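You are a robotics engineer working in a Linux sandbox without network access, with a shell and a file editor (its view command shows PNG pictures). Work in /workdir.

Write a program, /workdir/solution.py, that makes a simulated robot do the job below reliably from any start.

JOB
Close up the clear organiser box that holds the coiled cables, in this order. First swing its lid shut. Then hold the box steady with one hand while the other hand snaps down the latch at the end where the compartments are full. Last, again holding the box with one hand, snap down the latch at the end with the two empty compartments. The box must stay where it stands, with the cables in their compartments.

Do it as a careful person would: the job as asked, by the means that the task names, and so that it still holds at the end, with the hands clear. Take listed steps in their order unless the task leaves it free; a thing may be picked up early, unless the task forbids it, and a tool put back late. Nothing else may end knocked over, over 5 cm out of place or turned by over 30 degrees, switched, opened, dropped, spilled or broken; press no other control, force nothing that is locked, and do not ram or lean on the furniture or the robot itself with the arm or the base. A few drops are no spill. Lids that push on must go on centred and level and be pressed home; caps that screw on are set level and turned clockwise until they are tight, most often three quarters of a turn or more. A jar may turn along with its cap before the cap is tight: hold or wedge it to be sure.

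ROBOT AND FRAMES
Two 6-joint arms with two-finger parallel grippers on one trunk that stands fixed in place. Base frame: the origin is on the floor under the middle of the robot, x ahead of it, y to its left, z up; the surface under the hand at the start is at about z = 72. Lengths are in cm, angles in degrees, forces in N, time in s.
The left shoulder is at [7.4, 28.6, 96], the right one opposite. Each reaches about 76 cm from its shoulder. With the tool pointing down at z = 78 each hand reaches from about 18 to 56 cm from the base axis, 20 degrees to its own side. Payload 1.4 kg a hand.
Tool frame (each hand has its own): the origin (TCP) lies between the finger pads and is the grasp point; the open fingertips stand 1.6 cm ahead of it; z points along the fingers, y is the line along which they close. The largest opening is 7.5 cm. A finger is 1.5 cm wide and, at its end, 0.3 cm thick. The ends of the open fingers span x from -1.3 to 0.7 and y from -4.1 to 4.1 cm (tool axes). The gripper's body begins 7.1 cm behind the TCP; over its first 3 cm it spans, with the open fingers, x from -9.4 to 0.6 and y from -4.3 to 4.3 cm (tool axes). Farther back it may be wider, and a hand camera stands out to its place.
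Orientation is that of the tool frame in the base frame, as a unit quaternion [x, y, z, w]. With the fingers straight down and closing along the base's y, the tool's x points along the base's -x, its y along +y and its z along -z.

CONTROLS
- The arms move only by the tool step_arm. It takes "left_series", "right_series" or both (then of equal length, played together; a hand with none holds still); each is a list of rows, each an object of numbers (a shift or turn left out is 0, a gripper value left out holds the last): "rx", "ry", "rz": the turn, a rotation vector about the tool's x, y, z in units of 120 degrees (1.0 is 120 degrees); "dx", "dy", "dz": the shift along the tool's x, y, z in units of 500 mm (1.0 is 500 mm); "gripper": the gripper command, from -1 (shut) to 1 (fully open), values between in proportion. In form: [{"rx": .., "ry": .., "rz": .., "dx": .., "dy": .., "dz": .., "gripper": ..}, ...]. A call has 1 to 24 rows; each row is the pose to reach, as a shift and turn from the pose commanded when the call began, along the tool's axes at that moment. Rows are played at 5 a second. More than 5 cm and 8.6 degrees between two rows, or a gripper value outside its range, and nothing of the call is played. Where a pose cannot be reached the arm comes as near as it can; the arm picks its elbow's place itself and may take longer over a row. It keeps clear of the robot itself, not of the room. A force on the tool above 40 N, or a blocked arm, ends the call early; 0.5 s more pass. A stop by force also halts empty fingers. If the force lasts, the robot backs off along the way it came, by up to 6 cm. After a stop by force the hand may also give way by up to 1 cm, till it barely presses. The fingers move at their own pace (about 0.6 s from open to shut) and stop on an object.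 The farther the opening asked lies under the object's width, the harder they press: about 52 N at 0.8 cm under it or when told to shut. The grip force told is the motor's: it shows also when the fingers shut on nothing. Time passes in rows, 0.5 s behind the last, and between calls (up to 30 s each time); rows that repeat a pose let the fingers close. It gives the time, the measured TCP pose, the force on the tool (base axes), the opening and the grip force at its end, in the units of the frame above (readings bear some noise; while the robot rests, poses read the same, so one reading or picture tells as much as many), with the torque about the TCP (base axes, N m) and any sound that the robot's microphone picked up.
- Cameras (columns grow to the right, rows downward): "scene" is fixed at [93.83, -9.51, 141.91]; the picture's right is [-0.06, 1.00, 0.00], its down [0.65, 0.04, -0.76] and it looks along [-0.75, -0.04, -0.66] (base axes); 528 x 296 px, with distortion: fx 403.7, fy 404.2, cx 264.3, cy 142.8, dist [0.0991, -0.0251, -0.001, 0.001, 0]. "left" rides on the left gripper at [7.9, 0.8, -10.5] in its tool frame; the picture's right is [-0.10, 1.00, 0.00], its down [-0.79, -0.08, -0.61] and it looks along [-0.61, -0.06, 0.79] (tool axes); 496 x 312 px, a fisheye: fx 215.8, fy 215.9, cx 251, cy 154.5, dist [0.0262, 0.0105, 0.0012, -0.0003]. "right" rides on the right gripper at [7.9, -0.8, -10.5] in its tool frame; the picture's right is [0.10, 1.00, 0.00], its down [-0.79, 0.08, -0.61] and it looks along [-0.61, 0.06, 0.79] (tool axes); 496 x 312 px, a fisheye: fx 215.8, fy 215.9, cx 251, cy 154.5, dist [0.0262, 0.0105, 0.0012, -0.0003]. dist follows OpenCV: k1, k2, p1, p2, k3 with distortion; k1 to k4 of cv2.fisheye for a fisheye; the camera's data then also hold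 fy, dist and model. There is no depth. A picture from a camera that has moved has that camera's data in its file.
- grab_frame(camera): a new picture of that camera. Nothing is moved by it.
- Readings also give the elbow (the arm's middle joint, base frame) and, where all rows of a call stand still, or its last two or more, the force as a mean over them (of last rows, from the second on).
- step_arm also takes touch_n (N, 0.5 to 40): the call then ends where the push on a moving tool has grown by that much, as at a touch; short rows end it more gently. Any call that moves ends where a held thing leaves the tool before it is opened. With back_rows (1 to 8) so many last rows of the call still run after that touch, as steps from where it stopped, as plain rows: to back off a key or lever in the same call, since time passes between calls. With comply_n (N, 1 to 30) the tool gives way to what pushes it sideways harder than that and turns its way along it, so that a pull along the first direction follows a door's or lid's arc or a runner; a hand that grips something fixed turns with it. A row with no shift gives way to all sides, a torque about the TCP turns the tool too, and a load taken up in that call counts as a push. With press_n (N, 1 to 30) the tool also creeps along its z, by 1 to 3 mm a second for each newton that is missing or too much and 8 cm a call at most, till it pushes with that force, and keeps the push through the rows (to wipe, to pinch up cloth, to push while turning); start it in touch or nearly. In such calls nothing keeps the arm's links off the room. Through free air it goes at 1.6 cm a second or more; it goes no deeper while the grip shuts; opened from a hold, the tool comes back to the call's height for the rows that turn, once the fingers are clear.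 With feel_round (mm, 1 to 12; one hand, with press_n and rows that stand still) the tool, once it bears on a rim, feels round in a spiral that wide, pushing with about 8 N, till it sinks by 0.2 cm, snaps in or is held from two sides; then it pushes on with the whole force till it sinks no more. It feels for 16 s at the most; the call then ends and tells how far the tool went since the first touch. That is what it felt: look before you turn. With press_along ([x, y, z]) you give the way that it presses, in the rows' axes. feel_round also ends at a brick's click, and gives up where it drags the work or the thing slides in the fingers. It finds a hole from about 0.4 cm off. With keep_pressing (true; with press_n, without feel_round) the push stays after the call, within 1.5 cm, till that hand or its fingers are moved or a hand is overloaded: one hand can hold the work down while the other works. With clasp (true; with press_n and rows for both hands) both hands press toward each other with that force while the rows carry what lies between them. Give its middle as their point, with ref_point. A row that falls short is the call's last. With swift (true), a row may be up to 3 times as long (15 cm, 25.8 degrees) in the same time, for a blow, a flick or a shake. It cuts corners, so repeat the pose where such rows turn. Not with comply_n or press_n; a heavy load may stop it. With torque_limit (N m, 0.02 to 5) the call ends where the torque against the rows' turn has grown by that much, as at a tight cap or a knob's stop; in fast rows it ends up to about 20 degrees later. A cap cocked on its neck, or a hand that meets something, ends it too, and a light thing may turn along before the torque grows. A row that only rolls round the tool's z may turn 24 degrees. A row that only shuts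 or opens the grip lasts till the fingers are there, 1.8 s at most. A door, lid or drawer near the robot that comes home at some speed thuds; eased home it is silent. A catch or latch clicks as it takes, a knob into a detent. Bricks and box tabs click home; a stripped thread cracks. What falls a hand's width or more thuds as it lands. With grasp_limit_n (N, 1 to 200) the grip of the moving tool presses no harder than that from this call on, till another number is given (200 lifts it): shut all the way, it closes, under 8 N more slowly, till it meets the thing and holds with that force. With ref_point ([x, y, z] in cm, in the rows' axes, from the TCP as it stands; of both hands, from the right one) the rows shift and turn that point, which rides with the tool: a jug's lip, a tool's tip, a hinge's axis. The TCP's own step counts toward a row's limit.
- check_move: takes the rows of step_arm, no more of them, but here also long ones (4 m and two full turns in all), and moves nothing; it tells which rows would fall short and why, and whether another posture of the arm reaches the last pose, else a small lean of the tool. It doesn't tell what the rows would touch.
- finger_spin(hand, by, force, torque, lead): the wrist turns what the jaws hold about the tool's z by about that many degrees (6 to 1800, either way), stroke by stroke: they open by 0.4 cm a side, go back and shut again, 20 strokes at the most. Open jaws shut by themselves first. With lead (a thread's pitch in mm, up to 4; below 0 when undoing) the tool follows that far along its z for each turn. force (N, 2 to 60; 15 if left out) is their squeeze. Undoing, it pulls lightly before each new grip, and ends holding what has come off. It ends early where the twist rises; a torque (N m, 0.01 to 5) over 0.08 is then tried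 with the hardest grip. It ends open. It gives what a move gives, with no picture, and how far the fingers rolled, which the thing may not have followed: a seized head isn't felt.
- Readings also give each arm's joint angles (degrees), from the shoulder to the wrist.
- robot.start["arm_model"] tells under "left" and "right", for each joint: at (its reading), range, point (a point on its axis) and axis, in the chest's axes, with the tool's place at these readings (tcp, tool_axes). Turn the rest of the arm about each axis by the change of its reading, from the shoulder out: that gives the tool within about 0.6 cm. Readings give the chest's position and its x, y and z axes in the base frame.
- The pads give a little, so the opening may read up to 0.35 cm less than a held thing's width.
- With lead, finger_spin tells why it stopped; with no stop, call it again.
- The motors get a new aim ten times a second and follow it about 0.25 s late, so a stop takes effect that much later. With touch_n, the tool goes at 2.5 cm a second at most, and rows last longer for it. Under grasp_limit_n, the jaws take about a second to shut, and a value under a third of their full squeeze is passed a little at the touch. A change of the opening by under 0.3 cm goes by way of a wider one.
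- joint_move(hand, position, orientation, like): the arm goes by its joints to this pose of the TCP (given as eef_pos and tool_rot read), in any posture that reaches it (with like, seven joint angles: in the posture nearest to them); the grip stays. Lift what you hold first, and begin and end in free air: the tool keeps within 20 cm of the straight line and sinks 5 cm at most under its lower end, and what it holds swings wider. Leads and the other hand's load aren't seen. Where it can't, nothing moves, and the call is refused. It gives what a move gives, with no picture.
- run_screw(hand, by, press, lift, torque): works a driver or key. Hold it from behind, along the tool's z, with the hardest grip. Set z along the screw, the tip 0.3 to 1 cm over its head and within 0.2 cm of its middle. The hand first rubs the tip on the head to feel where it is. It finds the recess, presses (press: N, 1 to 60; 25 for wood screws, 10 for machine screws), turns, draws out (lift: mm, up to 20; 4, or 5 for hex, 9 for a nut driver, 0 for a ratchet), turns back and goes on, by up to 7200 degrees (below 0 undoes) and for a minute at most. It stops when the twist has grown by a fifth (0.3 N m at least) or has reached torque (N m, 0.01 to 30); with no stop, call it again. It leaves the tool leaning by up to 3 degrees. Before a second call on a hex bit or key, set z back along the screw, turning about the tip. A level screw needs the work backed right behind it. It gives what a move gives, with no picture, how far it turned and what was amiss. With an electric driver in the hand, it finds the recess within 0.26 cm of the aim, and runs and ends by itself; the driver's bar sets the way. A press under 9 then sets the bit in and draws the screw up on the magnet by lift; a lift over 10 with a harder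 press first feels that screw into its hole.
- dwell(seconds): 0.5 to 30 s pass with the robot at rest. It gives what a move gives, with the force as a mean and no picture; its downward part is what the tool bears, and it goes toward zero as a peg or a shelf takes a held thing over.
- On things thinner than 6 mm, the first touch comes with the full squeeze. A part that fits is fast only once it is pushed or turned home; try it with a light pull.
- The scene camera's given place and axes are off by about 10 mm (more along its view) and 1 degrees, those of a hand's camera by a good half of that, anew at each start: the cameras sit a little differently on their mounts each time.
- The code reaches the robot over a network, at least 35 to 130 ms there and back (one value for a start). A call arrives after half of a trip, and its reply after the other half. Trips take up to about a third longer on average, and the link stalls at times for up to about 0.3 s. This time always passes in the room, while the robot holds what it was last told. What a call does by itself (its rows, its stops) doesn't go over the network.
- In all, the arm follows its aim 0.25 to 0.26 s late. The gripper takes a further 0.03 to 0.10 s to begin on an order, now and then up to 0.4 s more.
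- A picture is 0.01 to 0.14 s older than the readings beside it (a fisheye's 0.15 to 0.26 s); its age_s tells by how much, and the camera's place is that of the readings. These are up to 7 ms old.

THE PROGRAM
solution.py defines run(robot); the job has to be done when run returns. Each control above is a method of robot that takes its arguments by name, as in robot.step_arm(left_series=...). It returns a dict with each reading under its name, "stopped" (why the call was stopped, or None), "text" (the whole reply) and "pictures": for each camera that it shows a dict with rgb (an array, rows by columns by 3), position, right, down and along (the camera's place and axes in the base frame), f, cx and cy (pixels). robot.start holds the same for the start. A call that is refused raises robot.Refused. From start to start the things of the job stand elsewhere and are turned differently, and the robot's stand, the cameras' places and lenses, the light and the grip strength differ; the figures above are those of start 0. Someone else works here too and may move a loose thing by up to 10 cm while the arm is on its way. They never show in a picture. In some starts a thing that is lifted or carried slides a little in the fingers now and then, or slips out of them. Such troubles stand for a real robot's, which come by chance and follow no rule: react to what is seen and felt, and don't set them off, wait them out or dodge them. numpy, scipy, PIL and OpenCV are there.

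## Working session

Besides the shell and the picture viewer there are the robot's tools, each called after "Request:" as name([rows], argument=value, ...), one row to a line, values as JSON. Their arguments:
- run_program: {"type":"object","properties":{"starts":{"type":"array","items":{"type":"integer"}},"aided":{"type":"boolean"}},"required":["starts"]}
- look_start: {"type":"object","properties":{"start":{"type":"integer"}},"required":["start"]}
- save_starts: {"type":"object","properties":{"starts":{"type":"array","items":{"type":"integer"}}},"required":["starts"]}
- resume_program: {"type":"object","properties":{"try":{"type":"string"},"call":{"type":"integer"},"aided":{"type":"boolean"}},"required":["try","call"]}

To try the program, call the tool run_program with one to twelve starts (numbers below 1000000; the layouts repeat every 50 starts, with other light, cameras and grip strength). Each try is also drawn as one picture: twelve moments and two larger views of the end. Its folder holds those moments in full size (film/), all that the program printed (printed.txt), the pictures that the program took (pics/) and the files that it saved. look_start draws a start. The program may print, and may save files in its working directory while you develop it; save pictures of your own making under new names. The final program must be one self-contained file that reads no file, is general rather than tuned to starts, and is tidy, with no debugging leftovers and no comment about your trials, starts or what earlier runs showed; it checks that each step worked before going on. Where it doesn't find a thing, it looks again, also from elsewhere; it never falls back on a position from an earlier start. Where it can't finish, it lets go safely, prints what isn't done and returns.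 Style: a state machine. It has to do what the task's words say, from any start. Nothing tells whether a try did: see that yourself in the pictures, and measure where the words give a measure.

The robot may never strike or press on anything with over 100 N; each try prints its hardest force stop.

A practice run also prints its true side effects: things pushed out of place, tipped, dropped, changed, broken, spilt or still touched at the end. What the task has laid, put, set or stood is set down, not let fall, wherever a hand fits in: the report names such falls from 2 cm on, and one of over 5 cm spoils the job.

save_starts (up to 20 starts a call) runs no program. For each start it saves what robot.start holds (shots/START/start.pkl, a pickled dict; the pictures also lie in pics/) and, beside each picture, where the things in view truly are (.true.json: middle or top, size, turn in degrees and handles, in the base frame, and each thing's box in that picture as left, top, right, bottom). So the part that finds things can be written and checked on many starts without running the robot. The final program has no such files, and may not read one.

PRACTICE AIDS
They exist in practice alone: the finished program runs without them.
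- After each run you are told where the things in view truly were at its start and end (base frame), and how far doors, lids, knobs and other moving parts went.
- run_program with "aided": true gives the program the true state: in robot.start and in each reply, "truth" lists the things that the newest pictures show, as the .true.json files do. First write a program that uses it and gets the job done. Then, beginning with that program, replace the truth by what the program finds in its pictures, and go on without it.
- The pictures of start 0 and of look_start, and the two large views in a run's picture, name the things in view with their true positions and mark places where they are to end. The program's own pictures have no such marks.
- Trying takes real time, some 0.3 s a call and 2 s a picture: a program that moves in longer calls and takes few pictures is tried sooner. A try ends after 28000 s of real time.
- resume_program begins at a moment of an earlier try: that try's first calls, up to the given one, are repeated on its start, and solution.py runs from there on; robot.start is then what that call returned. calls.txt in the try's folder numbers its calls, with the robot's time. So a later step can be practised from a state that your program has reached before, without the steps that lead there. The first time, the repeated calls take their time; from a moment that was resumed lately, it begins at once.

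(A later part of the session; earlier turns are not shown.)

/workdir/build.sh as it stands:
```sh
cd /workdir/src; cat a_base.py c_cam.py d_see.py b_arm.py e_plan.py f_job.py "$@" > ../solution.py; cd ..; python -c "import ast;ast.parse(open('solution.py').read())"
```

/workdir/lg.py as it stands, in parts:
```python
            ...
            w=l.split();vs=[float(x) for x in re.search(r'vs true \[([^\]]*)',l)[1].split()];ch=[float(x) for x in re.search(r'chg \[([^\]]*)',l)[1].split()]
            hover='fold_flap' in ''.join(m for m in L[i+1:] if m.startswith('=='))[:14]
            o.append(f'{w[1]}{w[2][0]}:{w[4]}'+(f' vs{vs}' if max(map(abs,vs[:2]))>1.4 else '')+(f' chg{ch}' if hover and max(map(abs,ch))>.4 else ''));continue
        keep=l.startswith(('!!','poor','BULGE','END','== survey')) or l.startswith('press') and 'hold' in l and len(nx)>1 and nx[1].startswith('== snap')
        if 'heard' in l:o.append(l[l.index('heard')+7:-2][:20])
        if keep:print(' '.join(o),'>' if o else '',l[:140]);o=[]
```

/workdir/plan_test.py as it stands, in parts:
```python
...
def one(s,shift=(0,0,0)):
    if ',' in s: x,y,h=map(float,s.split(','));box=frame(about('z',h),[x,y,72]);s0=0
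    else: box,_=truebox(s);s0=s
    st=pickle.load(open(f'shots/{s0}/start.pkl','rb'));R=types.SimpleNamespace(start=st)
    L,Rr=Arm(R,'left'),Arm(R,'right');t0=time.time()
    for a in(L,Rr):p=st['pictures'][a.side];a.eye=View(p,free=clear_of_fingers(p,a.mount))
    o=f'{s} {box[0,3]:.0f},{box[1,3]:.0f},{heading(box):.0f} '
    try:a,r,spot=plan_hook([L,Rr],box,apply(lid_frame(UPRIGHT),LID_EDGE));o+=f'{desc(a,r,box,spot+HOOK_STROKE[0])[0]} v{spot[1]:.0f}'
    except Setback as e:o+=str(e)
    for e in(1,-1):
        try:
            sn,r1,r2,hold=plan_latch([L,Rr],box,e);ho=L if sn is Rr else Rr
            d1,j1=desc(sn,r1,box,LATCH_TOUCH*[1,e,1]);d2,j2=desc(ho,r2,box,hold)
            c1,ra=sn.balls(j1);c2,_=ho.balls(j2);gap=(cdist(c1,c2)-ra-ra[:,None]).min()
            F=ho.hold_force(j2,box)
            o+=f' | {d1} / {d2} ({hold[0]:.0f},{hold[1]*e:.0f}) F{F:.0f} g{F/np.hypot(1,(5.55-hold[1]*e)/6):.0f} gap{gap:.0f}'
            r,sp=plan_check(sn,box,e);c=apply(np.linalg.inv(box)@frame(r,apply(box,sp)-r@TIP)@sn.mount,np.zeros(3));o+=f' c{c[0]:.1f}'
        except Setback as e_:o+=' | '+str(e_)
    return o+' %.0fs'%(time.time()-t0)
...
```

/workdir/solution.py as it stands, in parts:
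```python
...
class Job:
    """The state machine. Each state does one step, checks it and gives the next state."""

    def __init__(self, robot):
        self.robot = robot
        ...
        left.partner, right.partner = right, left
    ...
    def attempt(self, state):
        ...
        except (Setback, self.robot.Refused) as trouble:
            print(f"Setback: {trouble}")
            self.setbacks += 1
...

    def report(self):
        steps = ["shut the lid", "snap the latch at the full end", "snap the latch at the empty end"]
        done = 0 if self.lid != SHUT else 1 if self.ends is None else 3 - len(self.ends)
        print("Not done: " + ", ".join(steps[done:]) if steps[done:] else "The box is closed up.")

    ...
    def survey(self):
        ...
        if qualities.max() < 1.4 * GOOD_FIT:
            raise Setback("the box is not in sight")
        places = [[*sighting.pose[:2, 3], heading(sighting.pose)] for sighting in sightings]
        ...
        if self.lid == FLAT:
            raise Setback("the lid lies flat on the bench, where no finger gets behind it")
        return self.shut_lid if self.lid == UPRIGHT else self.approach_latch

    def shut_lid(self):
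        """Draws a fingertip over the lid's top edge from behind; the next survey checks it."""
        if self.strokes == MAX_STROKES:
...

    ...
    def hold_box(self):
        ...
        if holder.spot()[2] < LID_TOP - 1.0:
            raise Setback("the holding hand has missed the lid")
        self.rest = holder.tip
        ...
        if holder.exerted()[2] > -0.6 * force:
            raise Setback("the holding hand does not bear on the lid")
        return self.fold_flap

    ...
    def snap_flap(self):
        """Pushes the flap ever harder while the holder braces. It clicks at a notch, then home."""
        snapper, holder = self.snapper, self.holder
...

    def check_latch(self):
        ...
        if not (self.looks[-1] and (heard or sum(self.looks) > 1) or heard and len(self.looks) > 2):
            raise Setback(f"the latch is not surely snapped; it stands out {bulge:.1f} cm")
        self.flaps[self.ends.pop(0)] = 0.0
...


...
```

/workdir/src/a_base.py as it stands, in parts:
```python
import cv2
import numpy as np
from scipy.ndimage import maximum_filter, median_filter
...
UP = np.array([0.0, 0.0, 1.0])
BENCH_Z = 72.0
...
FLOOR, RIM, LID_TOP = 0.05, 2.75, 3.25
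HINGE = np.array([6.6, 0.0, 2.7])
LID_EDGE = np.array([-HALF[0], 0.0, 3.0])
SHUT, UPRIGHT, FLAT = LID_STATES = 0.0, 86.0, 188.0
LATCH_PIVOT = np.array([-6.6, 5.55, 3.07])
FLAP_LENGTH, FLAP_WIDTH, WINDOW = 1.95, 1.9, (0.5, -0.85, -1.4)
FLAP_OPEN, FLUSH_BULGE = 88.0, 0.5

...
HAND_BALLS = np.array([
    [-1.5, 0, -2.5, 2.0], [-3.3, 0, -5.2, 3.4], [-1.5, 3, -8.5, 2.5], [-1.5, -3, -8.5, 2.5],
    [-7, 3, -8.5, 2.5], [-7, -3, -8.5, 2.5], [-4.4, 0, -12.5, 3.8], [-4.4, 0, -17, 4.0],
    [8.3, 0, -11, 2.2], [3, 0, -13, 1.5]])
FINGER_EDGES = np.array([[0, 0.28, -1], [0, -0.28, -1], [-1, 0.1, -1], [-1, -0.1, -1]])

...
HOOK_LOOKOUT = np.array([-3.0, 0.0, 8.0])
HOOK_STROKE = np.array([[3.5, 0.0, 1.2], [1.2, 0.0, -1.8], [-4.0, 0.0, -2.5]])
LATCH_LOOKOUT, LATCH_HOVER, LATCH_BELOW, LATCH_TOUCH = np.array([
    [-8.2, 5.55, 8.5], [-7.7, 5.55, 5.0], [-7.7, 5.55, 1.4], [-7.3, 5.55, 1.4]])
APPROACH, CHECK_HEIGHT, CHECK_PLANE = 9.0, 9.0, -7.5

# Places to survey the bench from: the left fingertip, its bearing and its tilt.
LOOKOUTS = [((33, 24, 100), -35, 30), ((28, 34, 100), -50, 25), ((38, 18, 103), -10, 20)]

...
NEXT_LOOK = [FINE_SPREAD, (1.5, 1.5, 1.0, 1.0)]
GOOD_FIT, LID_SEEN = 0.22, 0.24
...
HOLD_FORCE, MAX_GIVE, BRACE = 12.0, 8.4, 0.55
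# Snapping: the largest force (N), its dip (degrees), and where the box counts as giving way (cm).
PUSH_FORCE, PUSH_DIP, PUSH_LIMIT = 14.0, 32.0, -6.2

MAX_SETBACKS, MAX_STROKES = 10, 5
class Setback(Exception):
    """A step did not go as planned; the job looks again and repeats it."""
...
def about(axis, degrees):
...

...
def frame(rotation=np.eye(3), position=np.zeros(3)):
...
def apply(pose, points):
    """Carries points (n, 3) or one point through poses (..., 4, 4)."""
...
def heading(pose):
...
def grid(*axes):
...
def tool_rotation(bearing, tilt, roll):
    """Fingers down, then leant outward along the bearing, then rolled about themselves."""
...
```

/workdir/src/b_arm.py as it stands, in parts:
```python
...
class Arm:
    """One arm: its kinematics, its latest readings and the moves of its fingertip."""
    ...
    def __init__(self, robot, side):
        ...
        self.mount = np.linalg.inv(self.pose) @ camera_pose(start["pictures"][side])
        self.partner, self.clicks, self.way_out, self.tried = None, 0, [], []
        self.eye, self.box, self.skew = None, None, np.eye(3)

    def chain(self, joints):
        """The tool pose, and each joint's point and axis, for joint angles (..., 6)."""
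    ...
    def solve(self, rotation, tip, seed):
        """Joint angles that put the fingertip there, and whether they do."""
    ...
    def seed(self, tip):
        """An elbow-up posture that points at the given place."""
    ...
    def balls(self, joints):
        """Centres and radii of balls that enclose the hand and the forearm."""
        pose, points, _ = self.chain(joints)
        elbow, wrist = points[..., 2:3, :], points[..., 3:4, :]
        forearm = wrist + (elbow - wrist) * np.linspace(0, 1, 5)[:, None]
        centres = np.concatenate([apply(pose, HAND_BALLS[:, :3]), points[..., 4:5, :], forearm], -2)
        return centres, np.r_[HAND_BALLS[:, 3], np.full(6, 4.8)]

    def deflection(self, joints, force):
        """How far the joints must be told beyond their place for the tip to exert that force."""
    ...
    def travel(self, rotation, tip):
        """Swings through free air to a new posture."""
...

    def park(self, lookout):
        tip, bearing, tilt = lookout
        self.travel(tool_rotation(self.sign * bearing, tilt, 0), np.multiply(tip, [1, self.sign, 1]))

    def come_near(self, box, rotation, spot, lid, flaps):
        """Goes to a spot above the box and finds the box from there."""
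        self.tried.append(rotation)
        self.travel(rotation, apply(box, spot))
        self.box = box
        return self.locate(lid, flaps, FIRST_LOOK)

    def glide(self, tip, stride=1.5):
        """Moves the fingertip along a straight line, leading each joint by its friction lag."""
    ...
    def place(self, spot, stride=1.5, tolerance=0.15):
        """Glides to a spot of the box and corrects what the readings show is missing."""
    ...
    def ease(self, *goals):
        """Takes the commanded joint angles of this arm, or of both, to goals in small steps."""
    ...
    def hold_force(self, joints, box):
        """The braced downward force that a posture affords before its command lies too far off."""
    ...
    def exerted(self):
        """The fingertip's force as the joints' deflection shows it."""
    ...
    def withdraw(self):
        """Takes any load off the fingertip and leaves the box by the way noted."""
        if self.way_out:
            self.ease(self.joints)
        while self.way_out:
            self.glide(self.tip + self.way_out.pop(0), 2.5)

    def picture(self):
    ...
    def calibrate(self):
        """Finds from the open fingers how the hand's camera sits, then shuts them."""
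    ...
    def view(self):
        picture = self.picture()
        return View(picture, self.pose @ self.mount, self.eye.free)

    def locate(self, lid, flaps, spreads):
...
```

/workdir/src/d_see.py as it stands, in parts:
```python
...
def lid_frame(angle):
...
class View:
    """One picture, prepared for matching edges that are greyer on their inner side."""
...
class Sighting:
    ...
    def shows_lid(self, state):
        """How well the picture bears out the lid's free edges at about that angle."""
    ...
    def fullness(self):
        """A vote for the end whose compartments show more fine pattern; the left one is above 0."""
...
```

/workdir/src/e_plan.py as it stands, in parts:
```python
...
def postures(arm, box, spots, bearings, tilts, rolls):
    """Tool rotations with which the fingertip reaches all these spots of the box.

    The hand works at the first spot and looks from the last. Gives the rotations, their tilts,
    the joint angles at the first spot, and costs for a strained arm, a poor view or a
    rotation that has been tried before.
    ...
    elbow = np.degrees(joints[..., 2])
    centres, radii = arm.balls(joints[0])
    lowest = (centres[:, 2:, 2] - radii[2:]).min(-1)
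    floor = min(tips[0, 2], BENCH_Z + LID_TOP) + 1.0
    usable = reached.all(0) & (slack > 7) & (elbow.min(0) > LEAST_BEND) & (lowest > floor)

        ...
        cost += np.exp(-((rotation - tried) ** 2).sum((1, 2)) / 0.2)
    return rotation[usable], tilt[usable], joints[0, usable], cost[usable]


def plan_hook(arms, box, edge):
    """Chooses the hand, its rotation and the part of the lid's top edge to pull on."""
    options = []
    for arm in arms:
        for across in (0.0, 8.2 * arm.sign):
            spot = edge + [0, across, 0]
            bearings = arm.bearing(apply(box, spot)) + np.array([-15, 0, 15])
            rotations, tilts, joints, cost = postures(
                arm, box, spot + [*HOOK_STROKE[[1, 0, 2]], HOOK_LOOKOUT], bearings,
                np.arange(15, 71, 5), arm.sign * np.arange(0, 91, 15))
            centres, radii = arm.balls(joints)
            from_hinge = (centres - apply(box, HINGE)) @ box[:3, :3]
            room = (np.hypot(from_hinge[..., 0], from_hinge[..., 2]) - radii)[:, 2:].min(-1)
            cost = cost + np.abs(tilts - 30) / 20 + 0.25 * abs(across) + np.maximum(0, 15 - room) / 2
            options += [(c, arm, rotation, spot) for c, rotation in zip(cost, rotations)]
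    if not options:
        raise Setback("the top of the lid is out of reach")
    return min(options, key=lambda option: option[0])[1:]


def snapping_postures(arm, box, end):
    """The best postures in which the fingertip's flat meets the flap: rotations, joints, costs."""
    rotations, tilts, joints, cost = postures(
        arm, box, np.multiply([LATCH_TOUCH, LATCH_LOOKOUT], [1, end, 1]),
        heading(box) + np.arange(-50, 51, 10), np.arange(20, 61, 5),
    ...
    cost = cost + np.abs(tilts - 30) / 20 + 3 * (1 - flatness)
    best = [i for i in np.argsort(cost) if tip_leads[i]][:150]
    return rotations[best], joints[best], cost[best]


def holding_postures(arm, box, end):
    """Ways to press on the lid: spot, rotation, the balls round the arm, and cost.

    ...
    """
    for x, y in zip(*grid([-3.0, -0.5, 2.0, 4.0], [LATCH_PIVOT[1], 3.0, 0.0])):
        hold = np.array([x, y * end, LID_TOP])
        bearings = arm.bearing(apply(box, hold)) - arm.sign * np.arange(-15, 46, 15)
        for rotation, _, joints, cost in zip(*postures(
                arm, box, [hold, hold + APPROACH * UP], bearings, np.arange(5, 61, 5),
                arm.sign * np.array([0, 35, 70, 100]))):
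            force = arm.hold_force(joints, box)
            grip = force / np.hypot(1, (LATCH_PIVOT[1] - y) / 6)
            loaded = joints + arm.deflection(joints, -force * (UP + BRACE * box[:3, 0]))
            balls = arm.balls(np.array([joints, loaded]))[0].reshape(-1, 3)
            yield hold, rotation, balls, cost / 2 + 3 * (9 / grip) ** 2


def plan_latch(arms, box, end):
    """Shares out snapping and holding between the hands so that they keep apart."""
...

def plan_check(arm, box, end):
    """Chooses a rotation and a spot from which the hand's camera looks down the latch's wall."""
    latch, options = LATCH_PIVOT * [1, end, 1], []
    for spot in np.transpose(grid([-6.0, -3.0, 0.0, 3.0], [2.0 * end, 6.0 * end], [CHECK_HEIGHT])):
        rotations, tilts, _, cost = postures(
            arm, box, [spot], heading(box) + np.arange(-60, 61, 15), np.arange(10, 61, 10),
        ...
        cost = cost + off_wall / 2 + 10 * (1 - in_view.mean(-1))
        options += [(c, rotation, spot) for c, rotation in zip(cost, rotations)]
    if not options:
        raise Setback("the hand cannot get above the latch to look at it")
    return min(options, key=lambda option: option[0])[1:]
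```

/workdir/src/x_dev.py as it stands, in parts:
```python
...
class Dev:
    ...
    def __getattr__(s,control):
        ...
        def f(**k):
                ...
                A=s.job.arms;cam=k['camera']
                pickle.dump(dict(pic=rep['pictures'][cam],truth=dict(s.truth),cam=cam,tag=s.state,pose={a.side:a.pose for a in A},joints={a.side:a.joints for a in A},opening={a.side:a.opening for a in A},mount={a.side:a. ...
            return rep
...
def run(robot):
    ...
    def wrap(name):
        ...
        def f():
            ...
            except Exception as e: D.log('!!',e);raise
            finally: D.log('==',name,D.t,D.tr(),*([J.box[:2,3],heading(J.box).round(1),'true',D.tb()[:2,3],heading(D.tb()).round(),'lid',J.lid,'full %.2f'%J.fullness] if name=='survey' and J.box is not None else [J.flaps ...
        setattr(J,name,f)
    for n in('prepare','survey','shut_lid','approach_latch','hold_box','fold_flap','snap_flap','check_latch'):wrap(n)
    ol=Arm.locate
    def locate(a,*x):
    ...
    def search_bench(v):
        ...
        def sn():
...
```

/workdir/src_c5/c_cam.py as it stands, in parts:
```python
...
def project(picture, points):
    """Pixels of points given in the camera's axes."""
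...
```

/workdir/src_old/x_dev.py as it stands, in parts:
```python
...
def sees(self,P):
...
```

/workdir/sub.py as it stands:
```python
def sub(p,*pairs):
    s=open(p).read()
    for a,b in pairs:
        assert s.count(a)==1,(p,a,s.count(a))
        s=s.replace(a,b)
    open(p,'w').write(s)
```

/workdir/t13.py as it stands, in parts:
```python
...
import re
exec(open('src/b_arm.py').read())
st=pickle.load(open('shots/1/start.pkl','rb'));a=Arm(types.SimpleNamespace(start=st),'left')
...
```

```bash
cd /workdir && rm -rf src_c6 && cp -r src src_c6 && python - <<'E'
from sub import sub
sub('src/a_base.py',
("FLAP_OPEN, FLUSH_BULGE = 88.0, 0.5","FLAP_OPEN, FLUSH_BULGE = 88.0, 0.53"),
("""    [-8.2, 5.55, 8.5], [-7.7, 5.55, 5.0], [-7.7, 5.55, 1.4], [-7.3, 5.55, 1.4]])
APPROACH, CHECK_HEIGHT, CHECK_PLANE = 9.0, 9.0, -7.5

# Places to survey the bench from: the left fingertip, its bearing and its tilt.
""","""    [-8.4, 5.55, 8.5], [-8.3, 5.55, 5.0], [-7.6, 5.55, 1.3], [-7.3, 5.55, 1.3]])
APPROACH, CHECK_HEIGHT, CHECK_PLANE = 9.0, 9.0, -8.0

# Places to rest at and to survey the bench from: the left fingertip, its bearing and its tilt.
REST = ((36, 40, 98), 0, 20)
"""),
("PUSH_FORCE, PUSH_DIP, PUSH_LIMIT = 14.0, 32.0, -6.2","PUSH_FORCE, PUSH_DIP, PUSH_LIMIT = 11.0, 32.0, -6.2"),
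("""FINGER_EDGES =""","""BALL_RADII = np.r_[HAND_BALLS[:, 3], 6.0, np.full(7, 5.5)]
FINGER_EDGES ="""),
)
sub('src/b_arm.py',
("""        self.partner, self.clicks, self.way_out, self.tried = None, 0, [], []
        self.eye, self.box, self.skew = None, None, np.eye(3)
""","""        self.partner, self.clicks, self.tried = None, 0, []
        self.at_box, self.way_out = False, []
        self.eye, self.box, self.skew = None, None, np.eye(3)
"""),
('''        """Centres and radii of balls that enclose the hand and the forearm."""
        pose, points, _ = self.chain(joints)
        elbow, wrist = points[..., 2:3, :], points[..., 3:4, :]
        forearm = wrist + (elbow - wrist) * np.linspace(0, 1, 5)[:, None]
        centres = np.concatenate([apply(pose, HAND_BALLS[:, :3]), points[..., 4:5, :], forearm], -2)
        return centres, np.r_[HAND_BALLS[:, 3], np.full(6, 4.8)]
''','''        """The centres of balls that enclose the hand and the arm."""
        pose, points, _ = self.chain(joints)
        _, shoulder, elbow, wrist, knuckle, _ = np.split(points, 6, axis=-2)
        forearm = wrist + (elbow - wrist) * np.linspace(0, 1, 5)[:, None]
        upper_arm = elbow + (shoulder - elbow) * np.array([[0.25], [0.5]])
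        return np.concatenate([apply(pose, HAND_BALLS[:, :3]), knuckle, forearm, upper_arm], -2)
'''),
('''    def park(self, lookout):
        tip, bearing, tilt = lookout
        self.travel(tool_rotation(self.sign * bearing, tilt, 0), np.multiply(tip, [1, self.sign, 1]))
''','''    def on_own_side(self, tip, bearing, tilt):
        return tool_rotation(self.sign * bearing, tilt, 0), np.multiply(tip, [1, self.sign, 1])

    def park(self, place):
        self.travel(*self.on_own_side(*place))
'''),
("""        self.tried.append(rotation)
        self.travel(rotation, apply(box, spot))
        self.box = box
""","""        self.tried.append(rotation)
        self.box, self.at_box = box, True
        self.travel(rotation, apply(box, spot))
"""),
('''        """Takes any load off the fingertip and leaves the box by the way noted."""
        if self.way_out:
            self.ease(self.joints)
        while self.way_out:
            self.glide(self.tip + self.way_out.pop(0), 2.5)
''','''        """Leaves the box by the way noted. If the swing to rest fails, it will begin farther out."""
        while self.way_out:
            self.glide(self.tip + self.way_out.pop(0), 2.5)
        if self.at_box:
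            self.way_out = [np.array([0.0, 4.0 * self.sign, 4.0])]
            self.park(REST)
            self.at_box, self.way_out = False, []
'''),
('''        picture = self.picture()
        return View(picture, self.pose @ self.mount, self.eye.free)
''','''        """A picture, leaving out what the hand's own fingers or the other arm hide."""
        picture, camera, partner = self.picture(), self.pose @ self.mount, self.partner
        free = np.uint8(self.eye.free)
        centres = apply(np.linalg.inv(camera), partner.balls(partner.joints))
        sizes = picture["f"] * np.arctan(BALL_RADII / np.linalg.norm(centres, axis=1))
        for (column, row), size, depth in zip(project(picture, centres), sizes, centres[:, 2]):
            if depth > 0:
                cv2.circle(free, (round(column), round(row)), round(size), 0, -1)
        return View(picture, camera, free > 0)
'''),
)
sub('src/e_plan.py',
("""    the joint angles at the first spot, and costs""","""    the joint angles at each spot, and costs"""),
("""    centres, radii = arm.balls(joints[0])
    lowest = (centres[:, 2:, 2] - radii[2:]).min(-1)
""","""    lowest = (arm.balls(joints[0])[..., 2] - BALL_RADII)[:, 2:].min(-1)
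"""),
("return rotation[usable], tilt[usable], joints[0, usable], cost[usable]","return rotation[usable], tilt[usable], joints[:, usable], cost[usable]"),
("""            centres, radii = arm.balls(joints)
            from_hinge = (centres - apply(box, HINGE)) @ box[:3, :3]
            room = (np.hypot(from_hinge[..., 0], from_hinge[..., 2]) - radii)[:, 2:].min(-1)
""","""            from_hinge = (arm.balls(joints[0]) - apply(box, HINGE)) @ box[:3, :3]
            room = (np.hypot(from_hinge[..., 0], from_hinge[..., 2]) - BALL_RADII)[:, 2:].min(-1)
"""),
('''    """The best postures in which the fingertip's flat meets the flap: rotations, joints, costs."""
    rotations, tilts, joints, cost = postures(
        arm, box, np.multiply([LATCH_TOUCH, LATCH_LOOKOUT], [1, end, 1]),''',
'''    """The best ways to meet the flap with the fingertip's flat: rotations, balls and costs."""
    rotations, tilts, (touch, hover, _), cost = postures(
        arm, box, np.multiply([LATCH_TOUCH, LATCH_HOVER, LATCH_LOOKOUT], [1, end, 1]),'''),
("""    best = [i for i in np.argsort(cost) if tip_leads[i]][:150]
    return rotations[best], joints[best], cost[best]
""","""    best = [i for i in np.argsort(cost) if tip_leads[i]][:150]
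    pushing = touch + arm.deflection(touch, 5 * push_way(box))
    return rotations[best], arm.balls(np.stack([hover, pushing], 1)[best]), cost[best]
"""),
("""def snapping_postures(""",'''def push_way(box):
    """The push on a flap, per newton toward the box's wall."""
    return box[:3, 0] - np.tan(np.radians(PUSH_DIP)) * UP


def snapping_postures('''),
("""    for x, y in zip(*grid([-3.0, -0.5, 2.0, 4.0], [LATCH_PIVOT[1], 3.0, 0.0])):""",
"""    rotation, tip = arm.on_own_side(*REST)
    resting, _ = arm.solve(rotation, tip, arm.seed(tip))
    for x, y in zip(*grid([-3.0, -0.5, 2.0, 4.0], [LATCH_PIVOT[1], 3.0, 0.0])):"""),
("""        for rotation, _, joints, cost in zip(*postures(
                arm, box, [hold, hold + APPROACH * UP], bearings, np.arange(5, 61, 5),
                arm.sign * np.array([0, 35, 70, 100]))):
            force = arm.hold_force(joints, box)
            grip = force / np.hypot(1, (LATCH_PIVOT[1] - y) / 6)
            loaded = joints + arm.deflection(joints, -force * (UP + BRACE * box[:3, 0]))
            balls = arm.balls(np.array([joints, loaded]))[0].reshape(-1, 3)
            yield hold, rotation, balls, cost / 2 + 3 * (9 / grip) ** 2
""","""        rotations, _, joints, costs = postures(
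            arm, box, [hold, hold + APPROACH * UP], bearings, np.arange(5, 61, 5),
            arm.sign * np.array([0, 35, 70, 100]))
        for rotation, touch, above, cost in zip(rotations, *joints, costs):
            force = arm.hold_force(touch, box)
            grip = force / np.hypot(1, (LATCH_PIVOT[1] - y) / 6)
            pressing = touch + arm.deflection(touch, -force * (UP + BRACE * box[:3, 0]))
            way = np.array([0.8 * above + 0.2 * resting, above, touch, pressing])
            yield cost / 2 + 3 * (9 / grip) ** 2, hold, rotation, way
"""),
('''"""Ways to press on the lid: spot, rotation, the balls round the arm, and cost.''','''"""Ways to press on the lid: cost, spot, rotation and the joint angles on the way there.'''),
("""    options = []
    for snapper, holder in (arms, arms[::-1]):
        rotations, joints, costs = snapping_postures(snapper, box, end)
        if not len(costs):
            continue
        centres, radii = snapper.balls(joints)
        for hold, rotation, balls, strain in holding_postures(holder, box, end):
            apart = cdist(centres.reshape(-1, 3), balls).reshape(len(costs), len(radii), -1)
            gap = (apart - radii[:, None] - np.tile(radii, 2)).min((1, 2))
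            total = np.where(gap > 1.5, costs + strain + np.maximum(0, 5 - gap) / 2, np.inf)
            options.append((total.min(), snapper, rotations[total.argmin()], rotation, hold))
    best = min(options, key=lambda option: option[0], default=[np.inf])
    if best[0] == np.inf:
        raise Setback("the two hands do not fit at the latch")
    return best[1:]
""","""    least, plan = np.inf, None
    for snapper, holder in (arms, arms[::-1]):
        rotations, balls, costs = snapping_postures(snapper, box, end)
        for strain, hold, rotation, way in holding_postures(holder, box, end):
            if strain + costs.min(initial=np.inf) >= least:
                continue
            apart = cdist(balls.reshape(-1, 3), holder.balls(way).reshape(-1, 3))
            apart = (apart - np.tile(BALL_RADII, len(way))).min(-1).reshape(balls.shape[:-1])
            gap = (apart - BALL_RADII).min((1, 2))
            total = np.where(gap > 1.0, costs + strain + np.maximum(0, 4 - gap) / 2, np.inf)
            if total.min() < least:
                least, plan = total.min(), (snapper, rotations[total.argmin()], rotation, hold)
    if plan is None:
        raise Setback("the two hands do not fit at the latch")
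    return plan
"""),
('''def plan_check(arm, box, end):
    """Chooses a rotation and a spot from which the hand's camera looks down the latch's wall."""
    latch, options = LATCH_PIVOT * [1, end, 1], []
    for spot in np.transpose(grid([-6.0, -3.0, 0.0, 3.0], [2.0 * end, 6.0 * end], [CHECK_HEIGHT])):
''','''def plan_check(arms, box, end):
    """Chooses a hand, a rotation and a spot from which its camera looks down the latch's wall."""
    latch, options = LATCH_PIVOT * [1, end, 1], []
    spots = np.transpose(grid([-6.0, -3.0, 0.0, 3.0], [2.0 * end, 6.0 * end], [CHECK_HEIGHT]))
    for arm, spot in product(arms, spots):
'''),
("options += [(c, rotation, spot) for c, rotation in zip(cost, rotations)]\n    if not options:\n        raise Setback(\"the hand cannot","options += [(c, arm, rotation, spot) for c, rotation in zip(cost, rotations)]\n    if not options:\n        raise Setback(\"the hand cannot"),
)
sub('src/a_base.py',("import cv2\n","from itertools import product\n\nimport cv2\n"))
sub('plan_test.py',
("c1,ra=sn.balls(j1);c2,_=ho.balls(j2);","c1=sn.balls(j1);c2=ho.balls(j2);ra=BALL_RADII;"),
("r,sp=plan_check(sn,box,e);","sn,r,sp=plan_check([L,Rr],box,e);"),
("o+=f' c{c[0]:.1f}'","o+=f' {sn.side[0]}{c[0]:.1f}'"))
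E
export OMP_NUM_THREADS=1 OPENBLAS_NUM_THREADS=1; python plan_test.py 0 1 5 7 14 16 17 19 32 33 4 38
```

```text
0 47,-15,-15 R b31 t30 r-90 e92 v0 | L b-30 t30 r-105 e105 / R b33 t5 r0 e68 (2,0) F12 g9 gap7 r-6.6 | L b-20 t35 r120 e79 / R b11 t5 r-35 e74 (4,6) F12 g12 gap7 r-7.8 16s
1 48,16,-15 L b-3 t30 r90 e86 v0 | R b50 t50 r-90 e63 / L b-41 t10 r-0 e67 (4,6) F10 g10 gap8 l-8.8 | R b30 t40 r-105 e83 / L b8 t5 r35 e65 (2,3) F12 g11 gap5 l-7.8 15s
5 46,11,-15 L b-9 t30 r90 e86 v0 | R b40 t45 r-90 e74 / L b-33 t10 r0 e69 (4,6) F10 g10 gap7 l-8.9 | L b-10 t30 r-105 e143 / R b99 t40 r0 e78 (4,6) F8 g8 gap8 l-6.8 16s
7 41,9,-15 R b57 t30 r-90 e74 v0 | L b-40 t30 r-120 e144 / R b106 t30 r-35 e67 (4,3) F8 g8 gap7 l-7.4 | R b30 t35 r-105 e111 / L b-34 t5 r0 e67 (4,3) F12 g11 gap7 l-6.6 20s
14 54,-4,30 L b-60 t40 r90 e65 v0 | R b10 t30 r120 e118 / L b-104 t35 r0 e67 (4,6) F9 g9 gap8 r-7.9 | R b30 t30 r105 e95 / L b-110 t45 r70 e60 (2,6) F6 g6 gap6 r-7.4 16s
16 62,1,-15 R b41 t60 r-90 e58 v0 | L b-30 t30 r-105 e82 / R b91 t55 r-70 e62 (-0,3) F6 g5 gap5 l-7.3 | L b-10 t30 r-105 e87 / R b83 t55 r-70 e74 (4,6) F6 g6 gap5 r-8.1 11s
17 61,-4,-15 R b37 t50 r-90 e60 v0 | L b-30 t30 r-105 e81 / R b88 t55 r-70 e65 (2,6) F6 g6 gap5 l-8.0 | L b-30 t30 r-120 e77 / R b81 t40 r0 e68 (-0,6) F7 g7 gap3 r-8.2 11s
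19 68,-4,-15 R b29 t55 r-90 e57 v-8 | L b-30 t35 r-105 e61 / R b85 t55 r-70 e50 (-0,3) F6 g5 gap5 l-8.7 | L b-30 t35 r-120 e59 / R b77 t55 r-70 e59 (4,6) F6 g6 gap6 r-8.2 9s
32 49,15,-15 L b-4 t30 r90 e82 v0 | R b20 t50 r60 e60 / L b-43 t15 r0 e69 (4,6) F10 g10 gap6 l-8.8 | R b40 t50 r-90 e100 / L b-23 t5 r-0 e70 (-0,3) F12 g11 gap5 l-7.8 15s
33 51,-4,-15 R b41 t30 r-90 e63 v0 | L b-30 t30 r-105 e112 / R b91 t35 r0 e67 (2,3) F8 g7 gap6 r-6.6 | L b-10 t35 r-90 e108 / R b67 t20 r0 e69 (4,6) F9 g9 gap6 r-7.4 16s
4 51,6,-15 L b-27 t30 r90 e60 v0 | L b-30 t30 r-105 e121 / R b100 t50 r-70 e73 (2,6) F6 g6 gap6 r-8.2 | L b-30 t30 r-120 e122 / R b92 t40 r0 e73 (4,6) F8 g8 gap7 l-7.8 15s
38 50,-12,-15 R b33 t30 r-90 e80 v0 | L b-30 t35 r-105 e109 / R b24 t5 r0 e71 (-3,0) F12 g9 gap3 r-6.7 | L b-20 t40 r120 e89 / R b44 t10 r0 e68 (4,6) F11 g11 gap7 r-7.8 16s
```

```bash
cd /workdir && cat > src/f_job.py <<'E'


# ----------------------------------------------------------------------------- the job

class Job:
    """The state machine. Each state does one step, checks it and gives the next state."""

    def __init__(self, robot):
        self.robot = robot
        self.arms = left, right = Arm(robot, "left"), Arm(robot, "right")
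        left.partner, right.partner = right, left
        self.box, self.lid, self.fullness, self.ends = None, None, 0.0, None
        self.flaps = {1: FLAP_OPEN, -1: FLAP_OPEN}
        self.snapper = self.holder = self.hold = self.holding = self.awaited_clicks = None
        self.seen_close = self.pushed = False
        self.setbacks, self.strokes, self.looks = 0, 0, []

    def run(self):
        state = self.prepare
        while state and self.setbacks < MAX_SETBACKS:
            state = self.attempt(state)
        for _ in range(4):
            if self.attempt(self.stand_back) is None:
                break
        self.report()

    def attempt(self, state):
        try:
            return state()
        except (Setback, self.robot.Refused) as trouble:
            print(f"Setback: {trouble}")
            self.setbacks += 1
            return self.prepare

    def report(self):
        steps = ["shut the lid", "snap the latch at the full end", "snap the latch at the empty end"]
        done = 0 if self.lid != SHUT else 1 if self.ends is None else 3 - len(self.ends)
        print("Not done: " + ", ".join(steps[done:]) if steps[done:] else "The box is closed up.")

    def stand_back(self):
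        """The pushing hand is the first to ease off, the holding hand the first to leave."""
        order = sorted(self.arms, key=lambda arm: arm is self.holder)
        for arm in order:
            if arm.way_out:
                arm.ease(arm.joints)
        for arm in order[::-1]:
            arm.withdraw()

    def begin_step(self):
        self.looks, self.pushed = [], False
        for arm in self.arms:
            arm.tried, arm.clicks = [], 0

    def clicks(self):
        return sum(arm.clicks for arm in self.arms)

    def at_latch(self, spot):
        return spot * [1, self.ends[0], 1]

    def look_closely(self, arm, rotation, spot, lid):
        """Brings one hand over the box and takes over the box's place from what it sees.

        Gives the sighting, or None where the survey was so far off that a new plan is needed.
        """
        arm.partner.park(REST)
        sighting = arm.come_near(self.box, rotation, spot, lid, self.flaps)
        shift = (arm.box - self.box)[:3, 3] * [1, 1, 0]
        plan_holds = self.seen_close or np.linalg.norm(shift) < 2.0
        self.box, self.seen_close = frame(position=shift) @ self.box, True
        if plan_holds:
            return sighting
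        arm.tried.pop()
        self.stand_back()
        return None

    def prepare(self):
        for arm in self.arms:
            if arm.eye is None:
                arm.calibrate()
            arm.skew = np.eye(3)
        return self.survey

    def survey(self):
        """Finds the box and the state of its lid. Each setback brings other views."""
        self.stand_back()
        for arm in self.arms:
            arm.park(LOOKOUTS[self.setbacks % len(LOOKOUTS)])
        views = [arm.view() for arm in self.arms]
        views.append(View(self.robot.grab_frame(camera="scene")["pictures"]["scene"]))
        sightings, lid = search_bench(views)
        qualities = np.array([sighting.quality for sighting in sightings]).clip(0)
        if qualities.max() < 1.4 * GOOD_FIT:
            raise Setback("the box is not in sight")
        places = [[*sighting.pose[:2, 3], heading(sighting.pose)] for sighting in sightings]
        x, y, turned = np.average(places, 0, qualities ** 4 * [1, 1, 4])
        self.box, self.seen_close = frame(about("z", turned), [x, y, BENCH_Z]), False
        self.fullness += sum(sighting.fullness() for sighting in sightings)
        if self.ends is None:
            self.lid = lid
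        if self.lid == FLAT:
            raise Setback("the lid lies flat on the bench, where no finger gets behind it")
        if self.lid == UPRIGHT:
            return self.shut_lid
        return self.check_latch if self.pushed else self.aim_at_flap

    def shut_lid(self):
        """Draws a fingertip over the lid's top edge from behind; the next survey checks it."""
        if self.strokes == MAX_STROKES:
            return None
        edge = apply(lid_frame(UPRIGHT), LID_EDGE)
        arm, rotation, spot = plan_hook(self.arms, self.box, edge)
        sighting = self.look_closely(arm, rotation, spot + HOOK_LOOKOUT, UPRIGHT)
        if sighting is None:
            return self.shut_lid
        self.strokes += 1
        if sighting.shows_lid(UPRIGHT) < LID_SEEN / 2:
            self.lid = SHUT
            self.stand_back()
            return self.aim_at_flap
        spot = spot + apply(lid_frame(sighting.lid), LID_EDGE) - edge
        arm.way_out = [HOOK_LOOKOUT[2] * UP]
        arm.place(spot + HOOK_STROKE[0], 2.0, 1.0)
        for offset in HOOK_STROKE[1:] - 0.7 * (self.strokes - 1) * UP:
            arm.glide(apply(arm.box, spot + offset), 0.6)
        self.begin_step()
        return self.survey

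    def aim_at_flap(self):
        """Poises one fingertip over the next latch while nothing hides the box from its camera."""
        ends = self.ends or ([1, -1] if self.fullness > 0 else [-1, 1])
        snapper, snapping, self.holding, self.hold = plan_latch(self.arms, self.box, ends[0])
        self.snapper, self.holder = snapper, snapper.partner
        sighting = self.look_closely(snapper, snapping, LATCH_LOOKOUT * [1, ends[0], 1], SHUT)
        if sighting is None:
            return self.aim_at_flap
        if self.ends is None and sighting.shows_lid(UPRIGHT) > LID_SEEN:
            self.lid = UPRIGHT
            self.stand_back()
            return self.shut_lid
        self.ends = ends
        snapper.way_out = [-2.0 * self.box[:3, 0], 7.0 * UP]
        snapper.place(self.at_latch(LATCH_HOVER) + 0.5 * UP, tolerance=0.3)
        snapper.locate(SHUT, self.flaps, NEXT_LOOK)
        snapper.place(self.at_latch(LATCH_HOVER))
        return self.hold_box

    def hold_box(self):
        """Sets the other hand's fingertips on the lid and presses the box to the bench."""
        holder = self.holder
        holder.come_near(self.box, self.holding, self.hold + APPROACH * UP, SHUT, self.flaps)
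        if np.linalg.norm((holder.box - self.box)[:2, 3]) > 3.5:
            raise Setback("the two hands see the box in different places")
        holder.way_out = [APPROACH * UP]
        holder.place(self.hold + 1.5 * UP, tolerance=0.3)
        force = holder.hold_force(holder.joints, holder.box)
        holder.ease(holder.loaded(holder.tip, -0.6 * force * UP))
        if holder.spot()[2] < LID_TOP - 1.0:
            raise Setback("the holding hand has missed the lid")
        self.hold = holder.spot()
        holder.ease(holder.loaded(holder.tip, -force * UP))
        if holder.exerted()[2] > -0.6 * force:
            raise Setback("the holding hand does not bear on the lid")
        return self.fold_flap

    def fold_flap(self):
        """Strokes the flap down before the box's wall, farther out if the lid is in the way."""
        snapper = self.snapper
        self.flaps.pop(self.ends[0], None)
        self.awaited_clicks = max(2, self.clicks() + 1)
        for _ in range(3):
            snapper.glide(apply(snapper.box, self.at_latch(LATCH_BELOW)), 0.6)
            if snapper.spot()[2] < LATCH_BELOW[2] + 1.0:
                snapper.place(self.at_latch(LATCH_BELOW), 0.6, 0.3)
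                return self.snap_flap
            snapper.box = snapper.box @ frame(position=[-0.5, 0.0, 0.0])
            snapper.place(self.at_latch(LATCH_HOVER), tolerance=0.3)
        raise Setback("the fingertip does not get past the flap")

    def snap_flap(self):
        """Pushes the flap ever harder while the holder braces. It clicks at a notch, then home."""
        snapper, holder = self.snapper, self.holder
        tip, hold = apply(snapper.box, self.at_latch(LATCH_TOUCH)), apply(holder.box, self.hold)
        down, unbraced = holder.hold_force(holder.joints, self.box), holder.aim
        self.pushed = True
        for force in np.arange(1.0, PUSH_FORCE):
            if self.clicks() >= self.awaited_clicks or snapper.spot()[0] > PUSH_LIMIT:
                break
            brace = min(BRACE * down, 0.7 * force) * self.box[:3, 0]
            snapper.ease(snapper.loaded(tip, force * push_way(self.box)),
                         holder.loaded(hold, -down * UP - brace))
        snapper.ease(snapper.joints, unbraced)
        self.stand_back()
        return self.check_latch

    def check_latch(self):
        """Looks along the latch's wall. Sound and sight must agree, or one outlast repeats."""
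        sighting = self.look_closely(*plan_check(self.arms, self.box, self.ends[0]), SHUT)
        if sighting is None:
            return self.check_latch
        self.stand_back()
        bulge = sighting.bulge(self.ends[0])
        flush, heard = bulge < FLUSH_BULGE, self.clicks() >= 2
        self.looks.append(flush)
        if not (flush and (heard or sum(self.looks) > 1) or heard and len(self.looks) > 2):
            self.pushed = flush
            raise Setback(f"the latch is not surely snapped; it stands out {bulge:.1f} cm")
        self.flaps[self.ends.pop(0)] = 0.0
        self.begin_step()
        return self.aim_at_flap if self.ends else None


def run(robot):
    Job(robot).run()
E
python - <<'E'
from sub import sub
sub('src/x_dev.py',("'approach_latch','hold_box'","'aim_at_flap','hold_box'"),("J.snapper.clicks","J.clicks()"))
sub('lg.py',("hover='fold_flap' in ''.join(m for m in L[i+1:] if m.startswith('=='))[:14]","hover=L[i-1].startswith('see') and L[i+1].startswith('== aim')"),
("""if 'heard' in l:""","""if l.startswith('== fold'):o.append('fold'+l[l.index('['):l.index(']')+1]+l[l.rindex('['):])
        if 'heard' in l:"""))
E
sh build.sh x_dev.py
```

```text
(no output)
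```

Request:
run_program(starts=[1,17,19,7], aided=true)

```text
start 1: the program ran to its end; ended at 296 s after 187 calls; force stops 0; side effects: none; picture: runs/026_start1/film.png
truly, at the start (base frame, cm): organiser box lid middle [53.5, 14.5, 81.3], turned to 81.0 degrees (shut 0.0, open 200.0); clear organiser box middle [47.4, 16.2, 73.3], turned -105.0 degrees; left organiser box latch middle [53.5, 20.3, 88.5], turned to 88.0 degrees (shut 0.0, open 110.0); right organiser box latch middle [50.7, 9.5, 88.5], turned to 88.0 degrees (shut 0.0, open 110.0); coiled ivory cable small plug middle [41.9, 16.7, 73.6], turned 160.0 degrees; front left coiled white cable wide plug middle [44.7, 23.9, 73.4], turned 15.0 degrees; red cable middle [65.5, -41.0, 72.2]; coiled ivory cable middle [44.4, 17.1, 72.8]; right bench drawer middle [28.0, -20.7, 59.3], slid to 0.0 (shut 0.0, open 36.0); front left coiled white cable middle [46.4, 23.1, 72.7]; front left coiled white cable small plug middle [48.2, 24.8, 73.4], turned 18.0 degrees; coiled ivory cable wide plug middle [45.9, 16.3, 73.4], turned -165.0 degrees; back left coiled white cable small plug middle [50.9, 23.4, 73.5], turned 121.0 degrees; back middle coiled white cable wide plug middle [49.2, 15.2, 73.4], turned 25.0 degrees; back left coiled white cable wide plug middle [52.2, 20.3, 74.1], turned 117.0 degrees; back middle coiled white cable small plug middle [52.2, 16.9, 73.7], turned 26.0 degrees
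truly, at the end (base frame, cm): organiser box lid middle [47.1, 16.2, 75.3], turned to -0.0 degrees (shut 0.0, open 200.0); clear organiser box middle [47.0, 16.3, 73.3], turned -104.0 degrees; right organiser box latch middle [39.4, 12.4, 74.4], turned to 0.0 degrees (shut 0.0, open 110.0); front left coiled white cable wide plug middle [44.2, 23.9, 73.4], turned 19.0 degrees; front left coiled white cable small plug middle [47.9, 24.8, 73.4], turned 13.0 degrees; front left coiled white cable middle [45.9, 23.2, 72.7]; back left coiled white cable small plug middle [50.4, 23.8, 73.4], turned 117.0 degrees; coiled ivory cable small plug middle [41.5, 16.7, 73.5], turned 162.0 degrees; coiled ivory cable middle [44.0, 17.1, 72.7]; back left coiled white cable middle [52.0, 22.2, 72.7]; back left coiled white cable wide plug middle [51.9, 20.6, 73.5], turned 124.0 degrees; coiled ivory cable wide plug middle [45.5, 16.5, 73.4], turned -162.0 degrees; back middle coiled white cable wide plug middle [48.8, 15.3, 73.4], turned 27.0 degrees; back middle coiled white cable small plug middle [52.3, 16.9, 73.3], turned 16.0 degrees; back middle coiled white cable middle [50.4, 15.2, 72.7]; right white pillow middle [19.4, -69.7, 79.4]
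truly, parts that move: organiser box lid turns from 0 (shut) to 200 (open) degrees: 81 at the start, -0 to 81 on the way, -0 at the end; left organiser box latch turns from 0 (shut) to 110 (open) degrees: 88 at the start, 0 to 88 on the way, 0 at the end; right organiser box latch turns from 0 (shut) to 110 (open) degrees: 88 at the start, 0 to 88 on the way, 0 at the end; right bench drawer slides from 0 (shut) to 360 (open) mm: 0 at the start, 0 to 0 on the way, 0 at the end; left bench drawer slides from 0 (shut) to 360 (open) mm: 0 at the start, 0 to 0 on the way, 0 at the end
Setback: the latch is not surely snapped; it stands out 1.4 cm
Setback: the right fingertip stays 0.8 cm off its place
The box is closed up.

start 17: the program ran to its end; ended at 167 s after 107 calls; force stops 0; side effects: none; picture: runs/026_start17/film.png
truly, at the start (base frame, cm): organiser box lid middle [67.5, -6.1, 81.3], turned to 86.3 degrees (shut 0.0, open 200.0); clear organiser box middle [60.7, -4.3, 73.3], turned -105.0 degrees; coiled ivory cable small plug middle [55.2, -3.8, 73.5], turned 162.0 degrees; coiled ivory cable middle [57.8, -3.3, 72.7]; coiled ivory cable wide plug middle [59.3, -4.2, 73.3], turned -167.0 degrees; front left coiled white cable wide plug middle [58.1, 3.5, 73.4], turned 15.0 degrees; back middle coiled white cable wide plug middle [62.5, -5.2, 73.3], turned 26.0 degrees; front left coiled white cable middle [59.7, 2.7, 72.7]
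truly, at the end (base frame, cm): organiser box lid middle [61.1, -4.3, 75.3], turned to -0.0 degrees (shut 0.0, open 200.0); clear organiser box middle [61.0, -4.3, 73.3], turned -106.0 degrees; right organiser box latch middle [53.3, -7.9, 74.4], turned to 0.0 degrees (shut 0.0, open 110.0); red cable middle [62.0, -44.5, 72.2]; red cable small plug middle [67.7, -46.3, 72.7], turned 160.0 degrees; right white pillow middle [15.8, -73.2, 79.4]
truly, parts that move: organiser box lid turns from 0 (shut) to 200 (open) degrees: 86.3 at the start, -0 to 86.3 on the way, -0 at the end; right bench drawer slides from 0 (shut) to 360 (open) mm: 0 at the start, 0 to 0 on the way, 0 at the end; socket switch turns from -7 (shut) to 7 (open) degrees: -7 at the start, -7 to -7 on the way, -7 at the end; fan switch turns from -7 (shut) to 7 (open) degrees: 7 at the start, 7 to 7 on the way, 7 at the end; fan speed dial turns from 0 (shut) to 240 (open) degrees: 0 at the start, 0 to 0 on the way, 0 at the end; right organiser box latch turns from 0 (shut) to 110 (open) degrees: 88 at the start, -0 to 88 on the way, 0 at the end; left bench drawer slides from 0 (shut) to 360 (open) mm: 0 at the start, 0 to 0 on the way, 0 at the end; left organiser box latch turns from 0 (shut) to 110 (open) degrees: 88 at the start, -0 to 88 on the way, 0 at the end
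The box is closed up.

start 19: the program ran to its end; ended at 196 s after 120 calls; force stops 0; side effects: none; picture: runs/026_start19/film.png
truly, at the start (base frame, cm): organiser box lid middle [74.0, -5.6, 81.3], turned to 86.2 degrees (shut 0.0, open 200.0); clear organiser box middle [67.3, -3.8, 73.3], turned -105.0 degrees; right bench drawer middle [31.5, -24.2, 59.3], slid to 0.0 (shut 0.0, open 36.0)
truly, at the end (base frame, cm): organiser box lid middle [68.1, -3.8, 75.3], turned to -0.0 degrees (shut 0.0, open 200.0); clear organiser box middle [67.9, -3.8, 73.3], turned -103.0 degrees; right organiser box latch middle [60.4, -7.7, 74.4], turned to -0.0 degrees (shut 0.0, open 110.0); right white pillow middle [22.9, -73.2, 79.4]; right bench drawer middle [31.5, -24.2, 59.3], slid to 0.0 (shut 0.0, open 36.0); red cable middle [69.0, -44.5, 72.2]
truly, parts that move: organiser box lid turns from 0 (shut) to 200 (open) degrees: 86.2 at the start, -0 to 86.2 on the way, -0 at the end; right bench drawer slides from 0 (shut) to 360 (open) mm: 0 at the start, 0 to 0 on the way, 0 at the end; fan speed dial turns from 0 (shut) to 240 (open) degrees: 0 at the start, 0 to 0 on the way, 0 at the end; right organiser box latch turns from 0 (shut) to 110 (open) degrees: 88 at the start, -0 to 110 on the way, -0 at the end; left bench drawer slides from 0 (shut) to 360 (open) mm: 0 at the start, 0 to 0 on the way, 0 at the end; left organiser box latch turns from 0 (shut) to 110 (open) degrees: 88 at the start, -0 to 88 on the way, 0 at the end
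The box is closed up.

start 7: the program ran to its end; ended at 179 s after 115 calls; force stops 0; side effects: none; picture: runs/026_start7/film.png
truly, at the start (base frame, cm): organiser box lid middle [47.4, 6.8, 81.3], turned to 86.1 degrees (shut 0.0, open 200.0); clear organiser box middle [40.7, 8.6, 73.3], turned -105.0 degrees; coiled ivory cable small plug middle [35.3, 9.2, 73.5], turned 160.0 degrees; front left coiled white cable wide plug middle [38.1, 16.4, 73.4], turned 16.0 degrees; coiled ivory cable middle [37.7, 9.6, 72.7]; front left coiled white cable middle [39.7, 15.6, 72.7]; coiled ivory cable wide plug middle [39.3, 8.8, 73.3], turned -166.0 degrees; front left coiled white cable small plug middle [41.6, 17.2, 73.3], turned 16.0 degrees; back left coiled white cable small plug middle [44.4, 16.3, 73.5], turned 111.0 degrees; back middle coiled white cable wide plug middle [42.5, 7.7, 73.3], turned 25.0 degrees; back left coiled white cable wide plug middle [45.3, 12.7, 73.4], turned 114.0 degrees; back middle coiled white cable small plug middle [45.3, 9.5, 73.5], turned 31.0 degrees; back left coiled white cable middle [45.9, 14.5, 72.7]; back middle coiled white cable middle [44.1, 7.5, 72.7]
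truly, at the end (base frame, cm): organiser box lid middle [40.9, 8.8, 75.3], turned to -0.0 degrees (shut 0.0, open 200.0); clear organiser box middle [40.7, 8.8, 73.3], turned -106.0 degrees; right organiser box latch middle [33.0, 5.2, 74.4], turned to 0.0 degrees (shut 0.0, open 110.0); red cable middle [58.4, -48.0, 72.2]; front left coiled white cable small plug middle [41.9, 17.3, 73.4], turned 12.0 degrees; front left coiled white cable wide plug middle [38.3, 16.4, 73.3], turned 18.0 degrees; back left coiled white cable small plug middle [44.7, 16.4, 73.4], turned 107.0 degrees; front left coiled white cable middle [39.8, 15.8, 72.7]; back left coiled white cable middle [46.0, 14.6, 72.7]; back left coiled white cable wide plug middle [45.5, 12.8, 73.4], turned 115.0 degrees; red cable small plug middle [64.1, -49.8, 72.7], turned 160.0 degrees; coiled ivory cable small plug middle [35.3, 9.5, 73.5], turned 159.0 degrees; coiled ivory cable middle [37.7, 9.8, 72.7]; coiled ivory cable wide plug middle [39.3, 9.0, 73.3], turned -166.0 degrees; back middle coiled white cable small plug middle [45.4, 9.5, 73.4], turned 29.0 degrees; back middle coiled white cable wide plug middle [42.5, 7.8, 73.3], turned 25.0 degrees
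truly, parts that move: organiser box lid turns from 0 (shut) to 200 (open) degrees: 86.1 at the start, -0 to 86.1 on the way, -0 at the end; right bench drawer slides from 0 (shut) to 360 (open) mm: 0 at the start, 0 to 0 on the way, 0 at the end; left bench drawer slides from 0 (shut) to 360 (open) mm: 0 at the start, 0 to 0 on the way, 0 at the end; right organiser box latch turns from 0 (shut) to 110 (open) degrees: 88 at the start, -0 to 88 on the way, 0 at the end; left organiser box latch turns from 0 (shut) to 110 (open) degrees: 88 at the start, -0 to 88 on the way, 0 at the end
The box is closed up.
```

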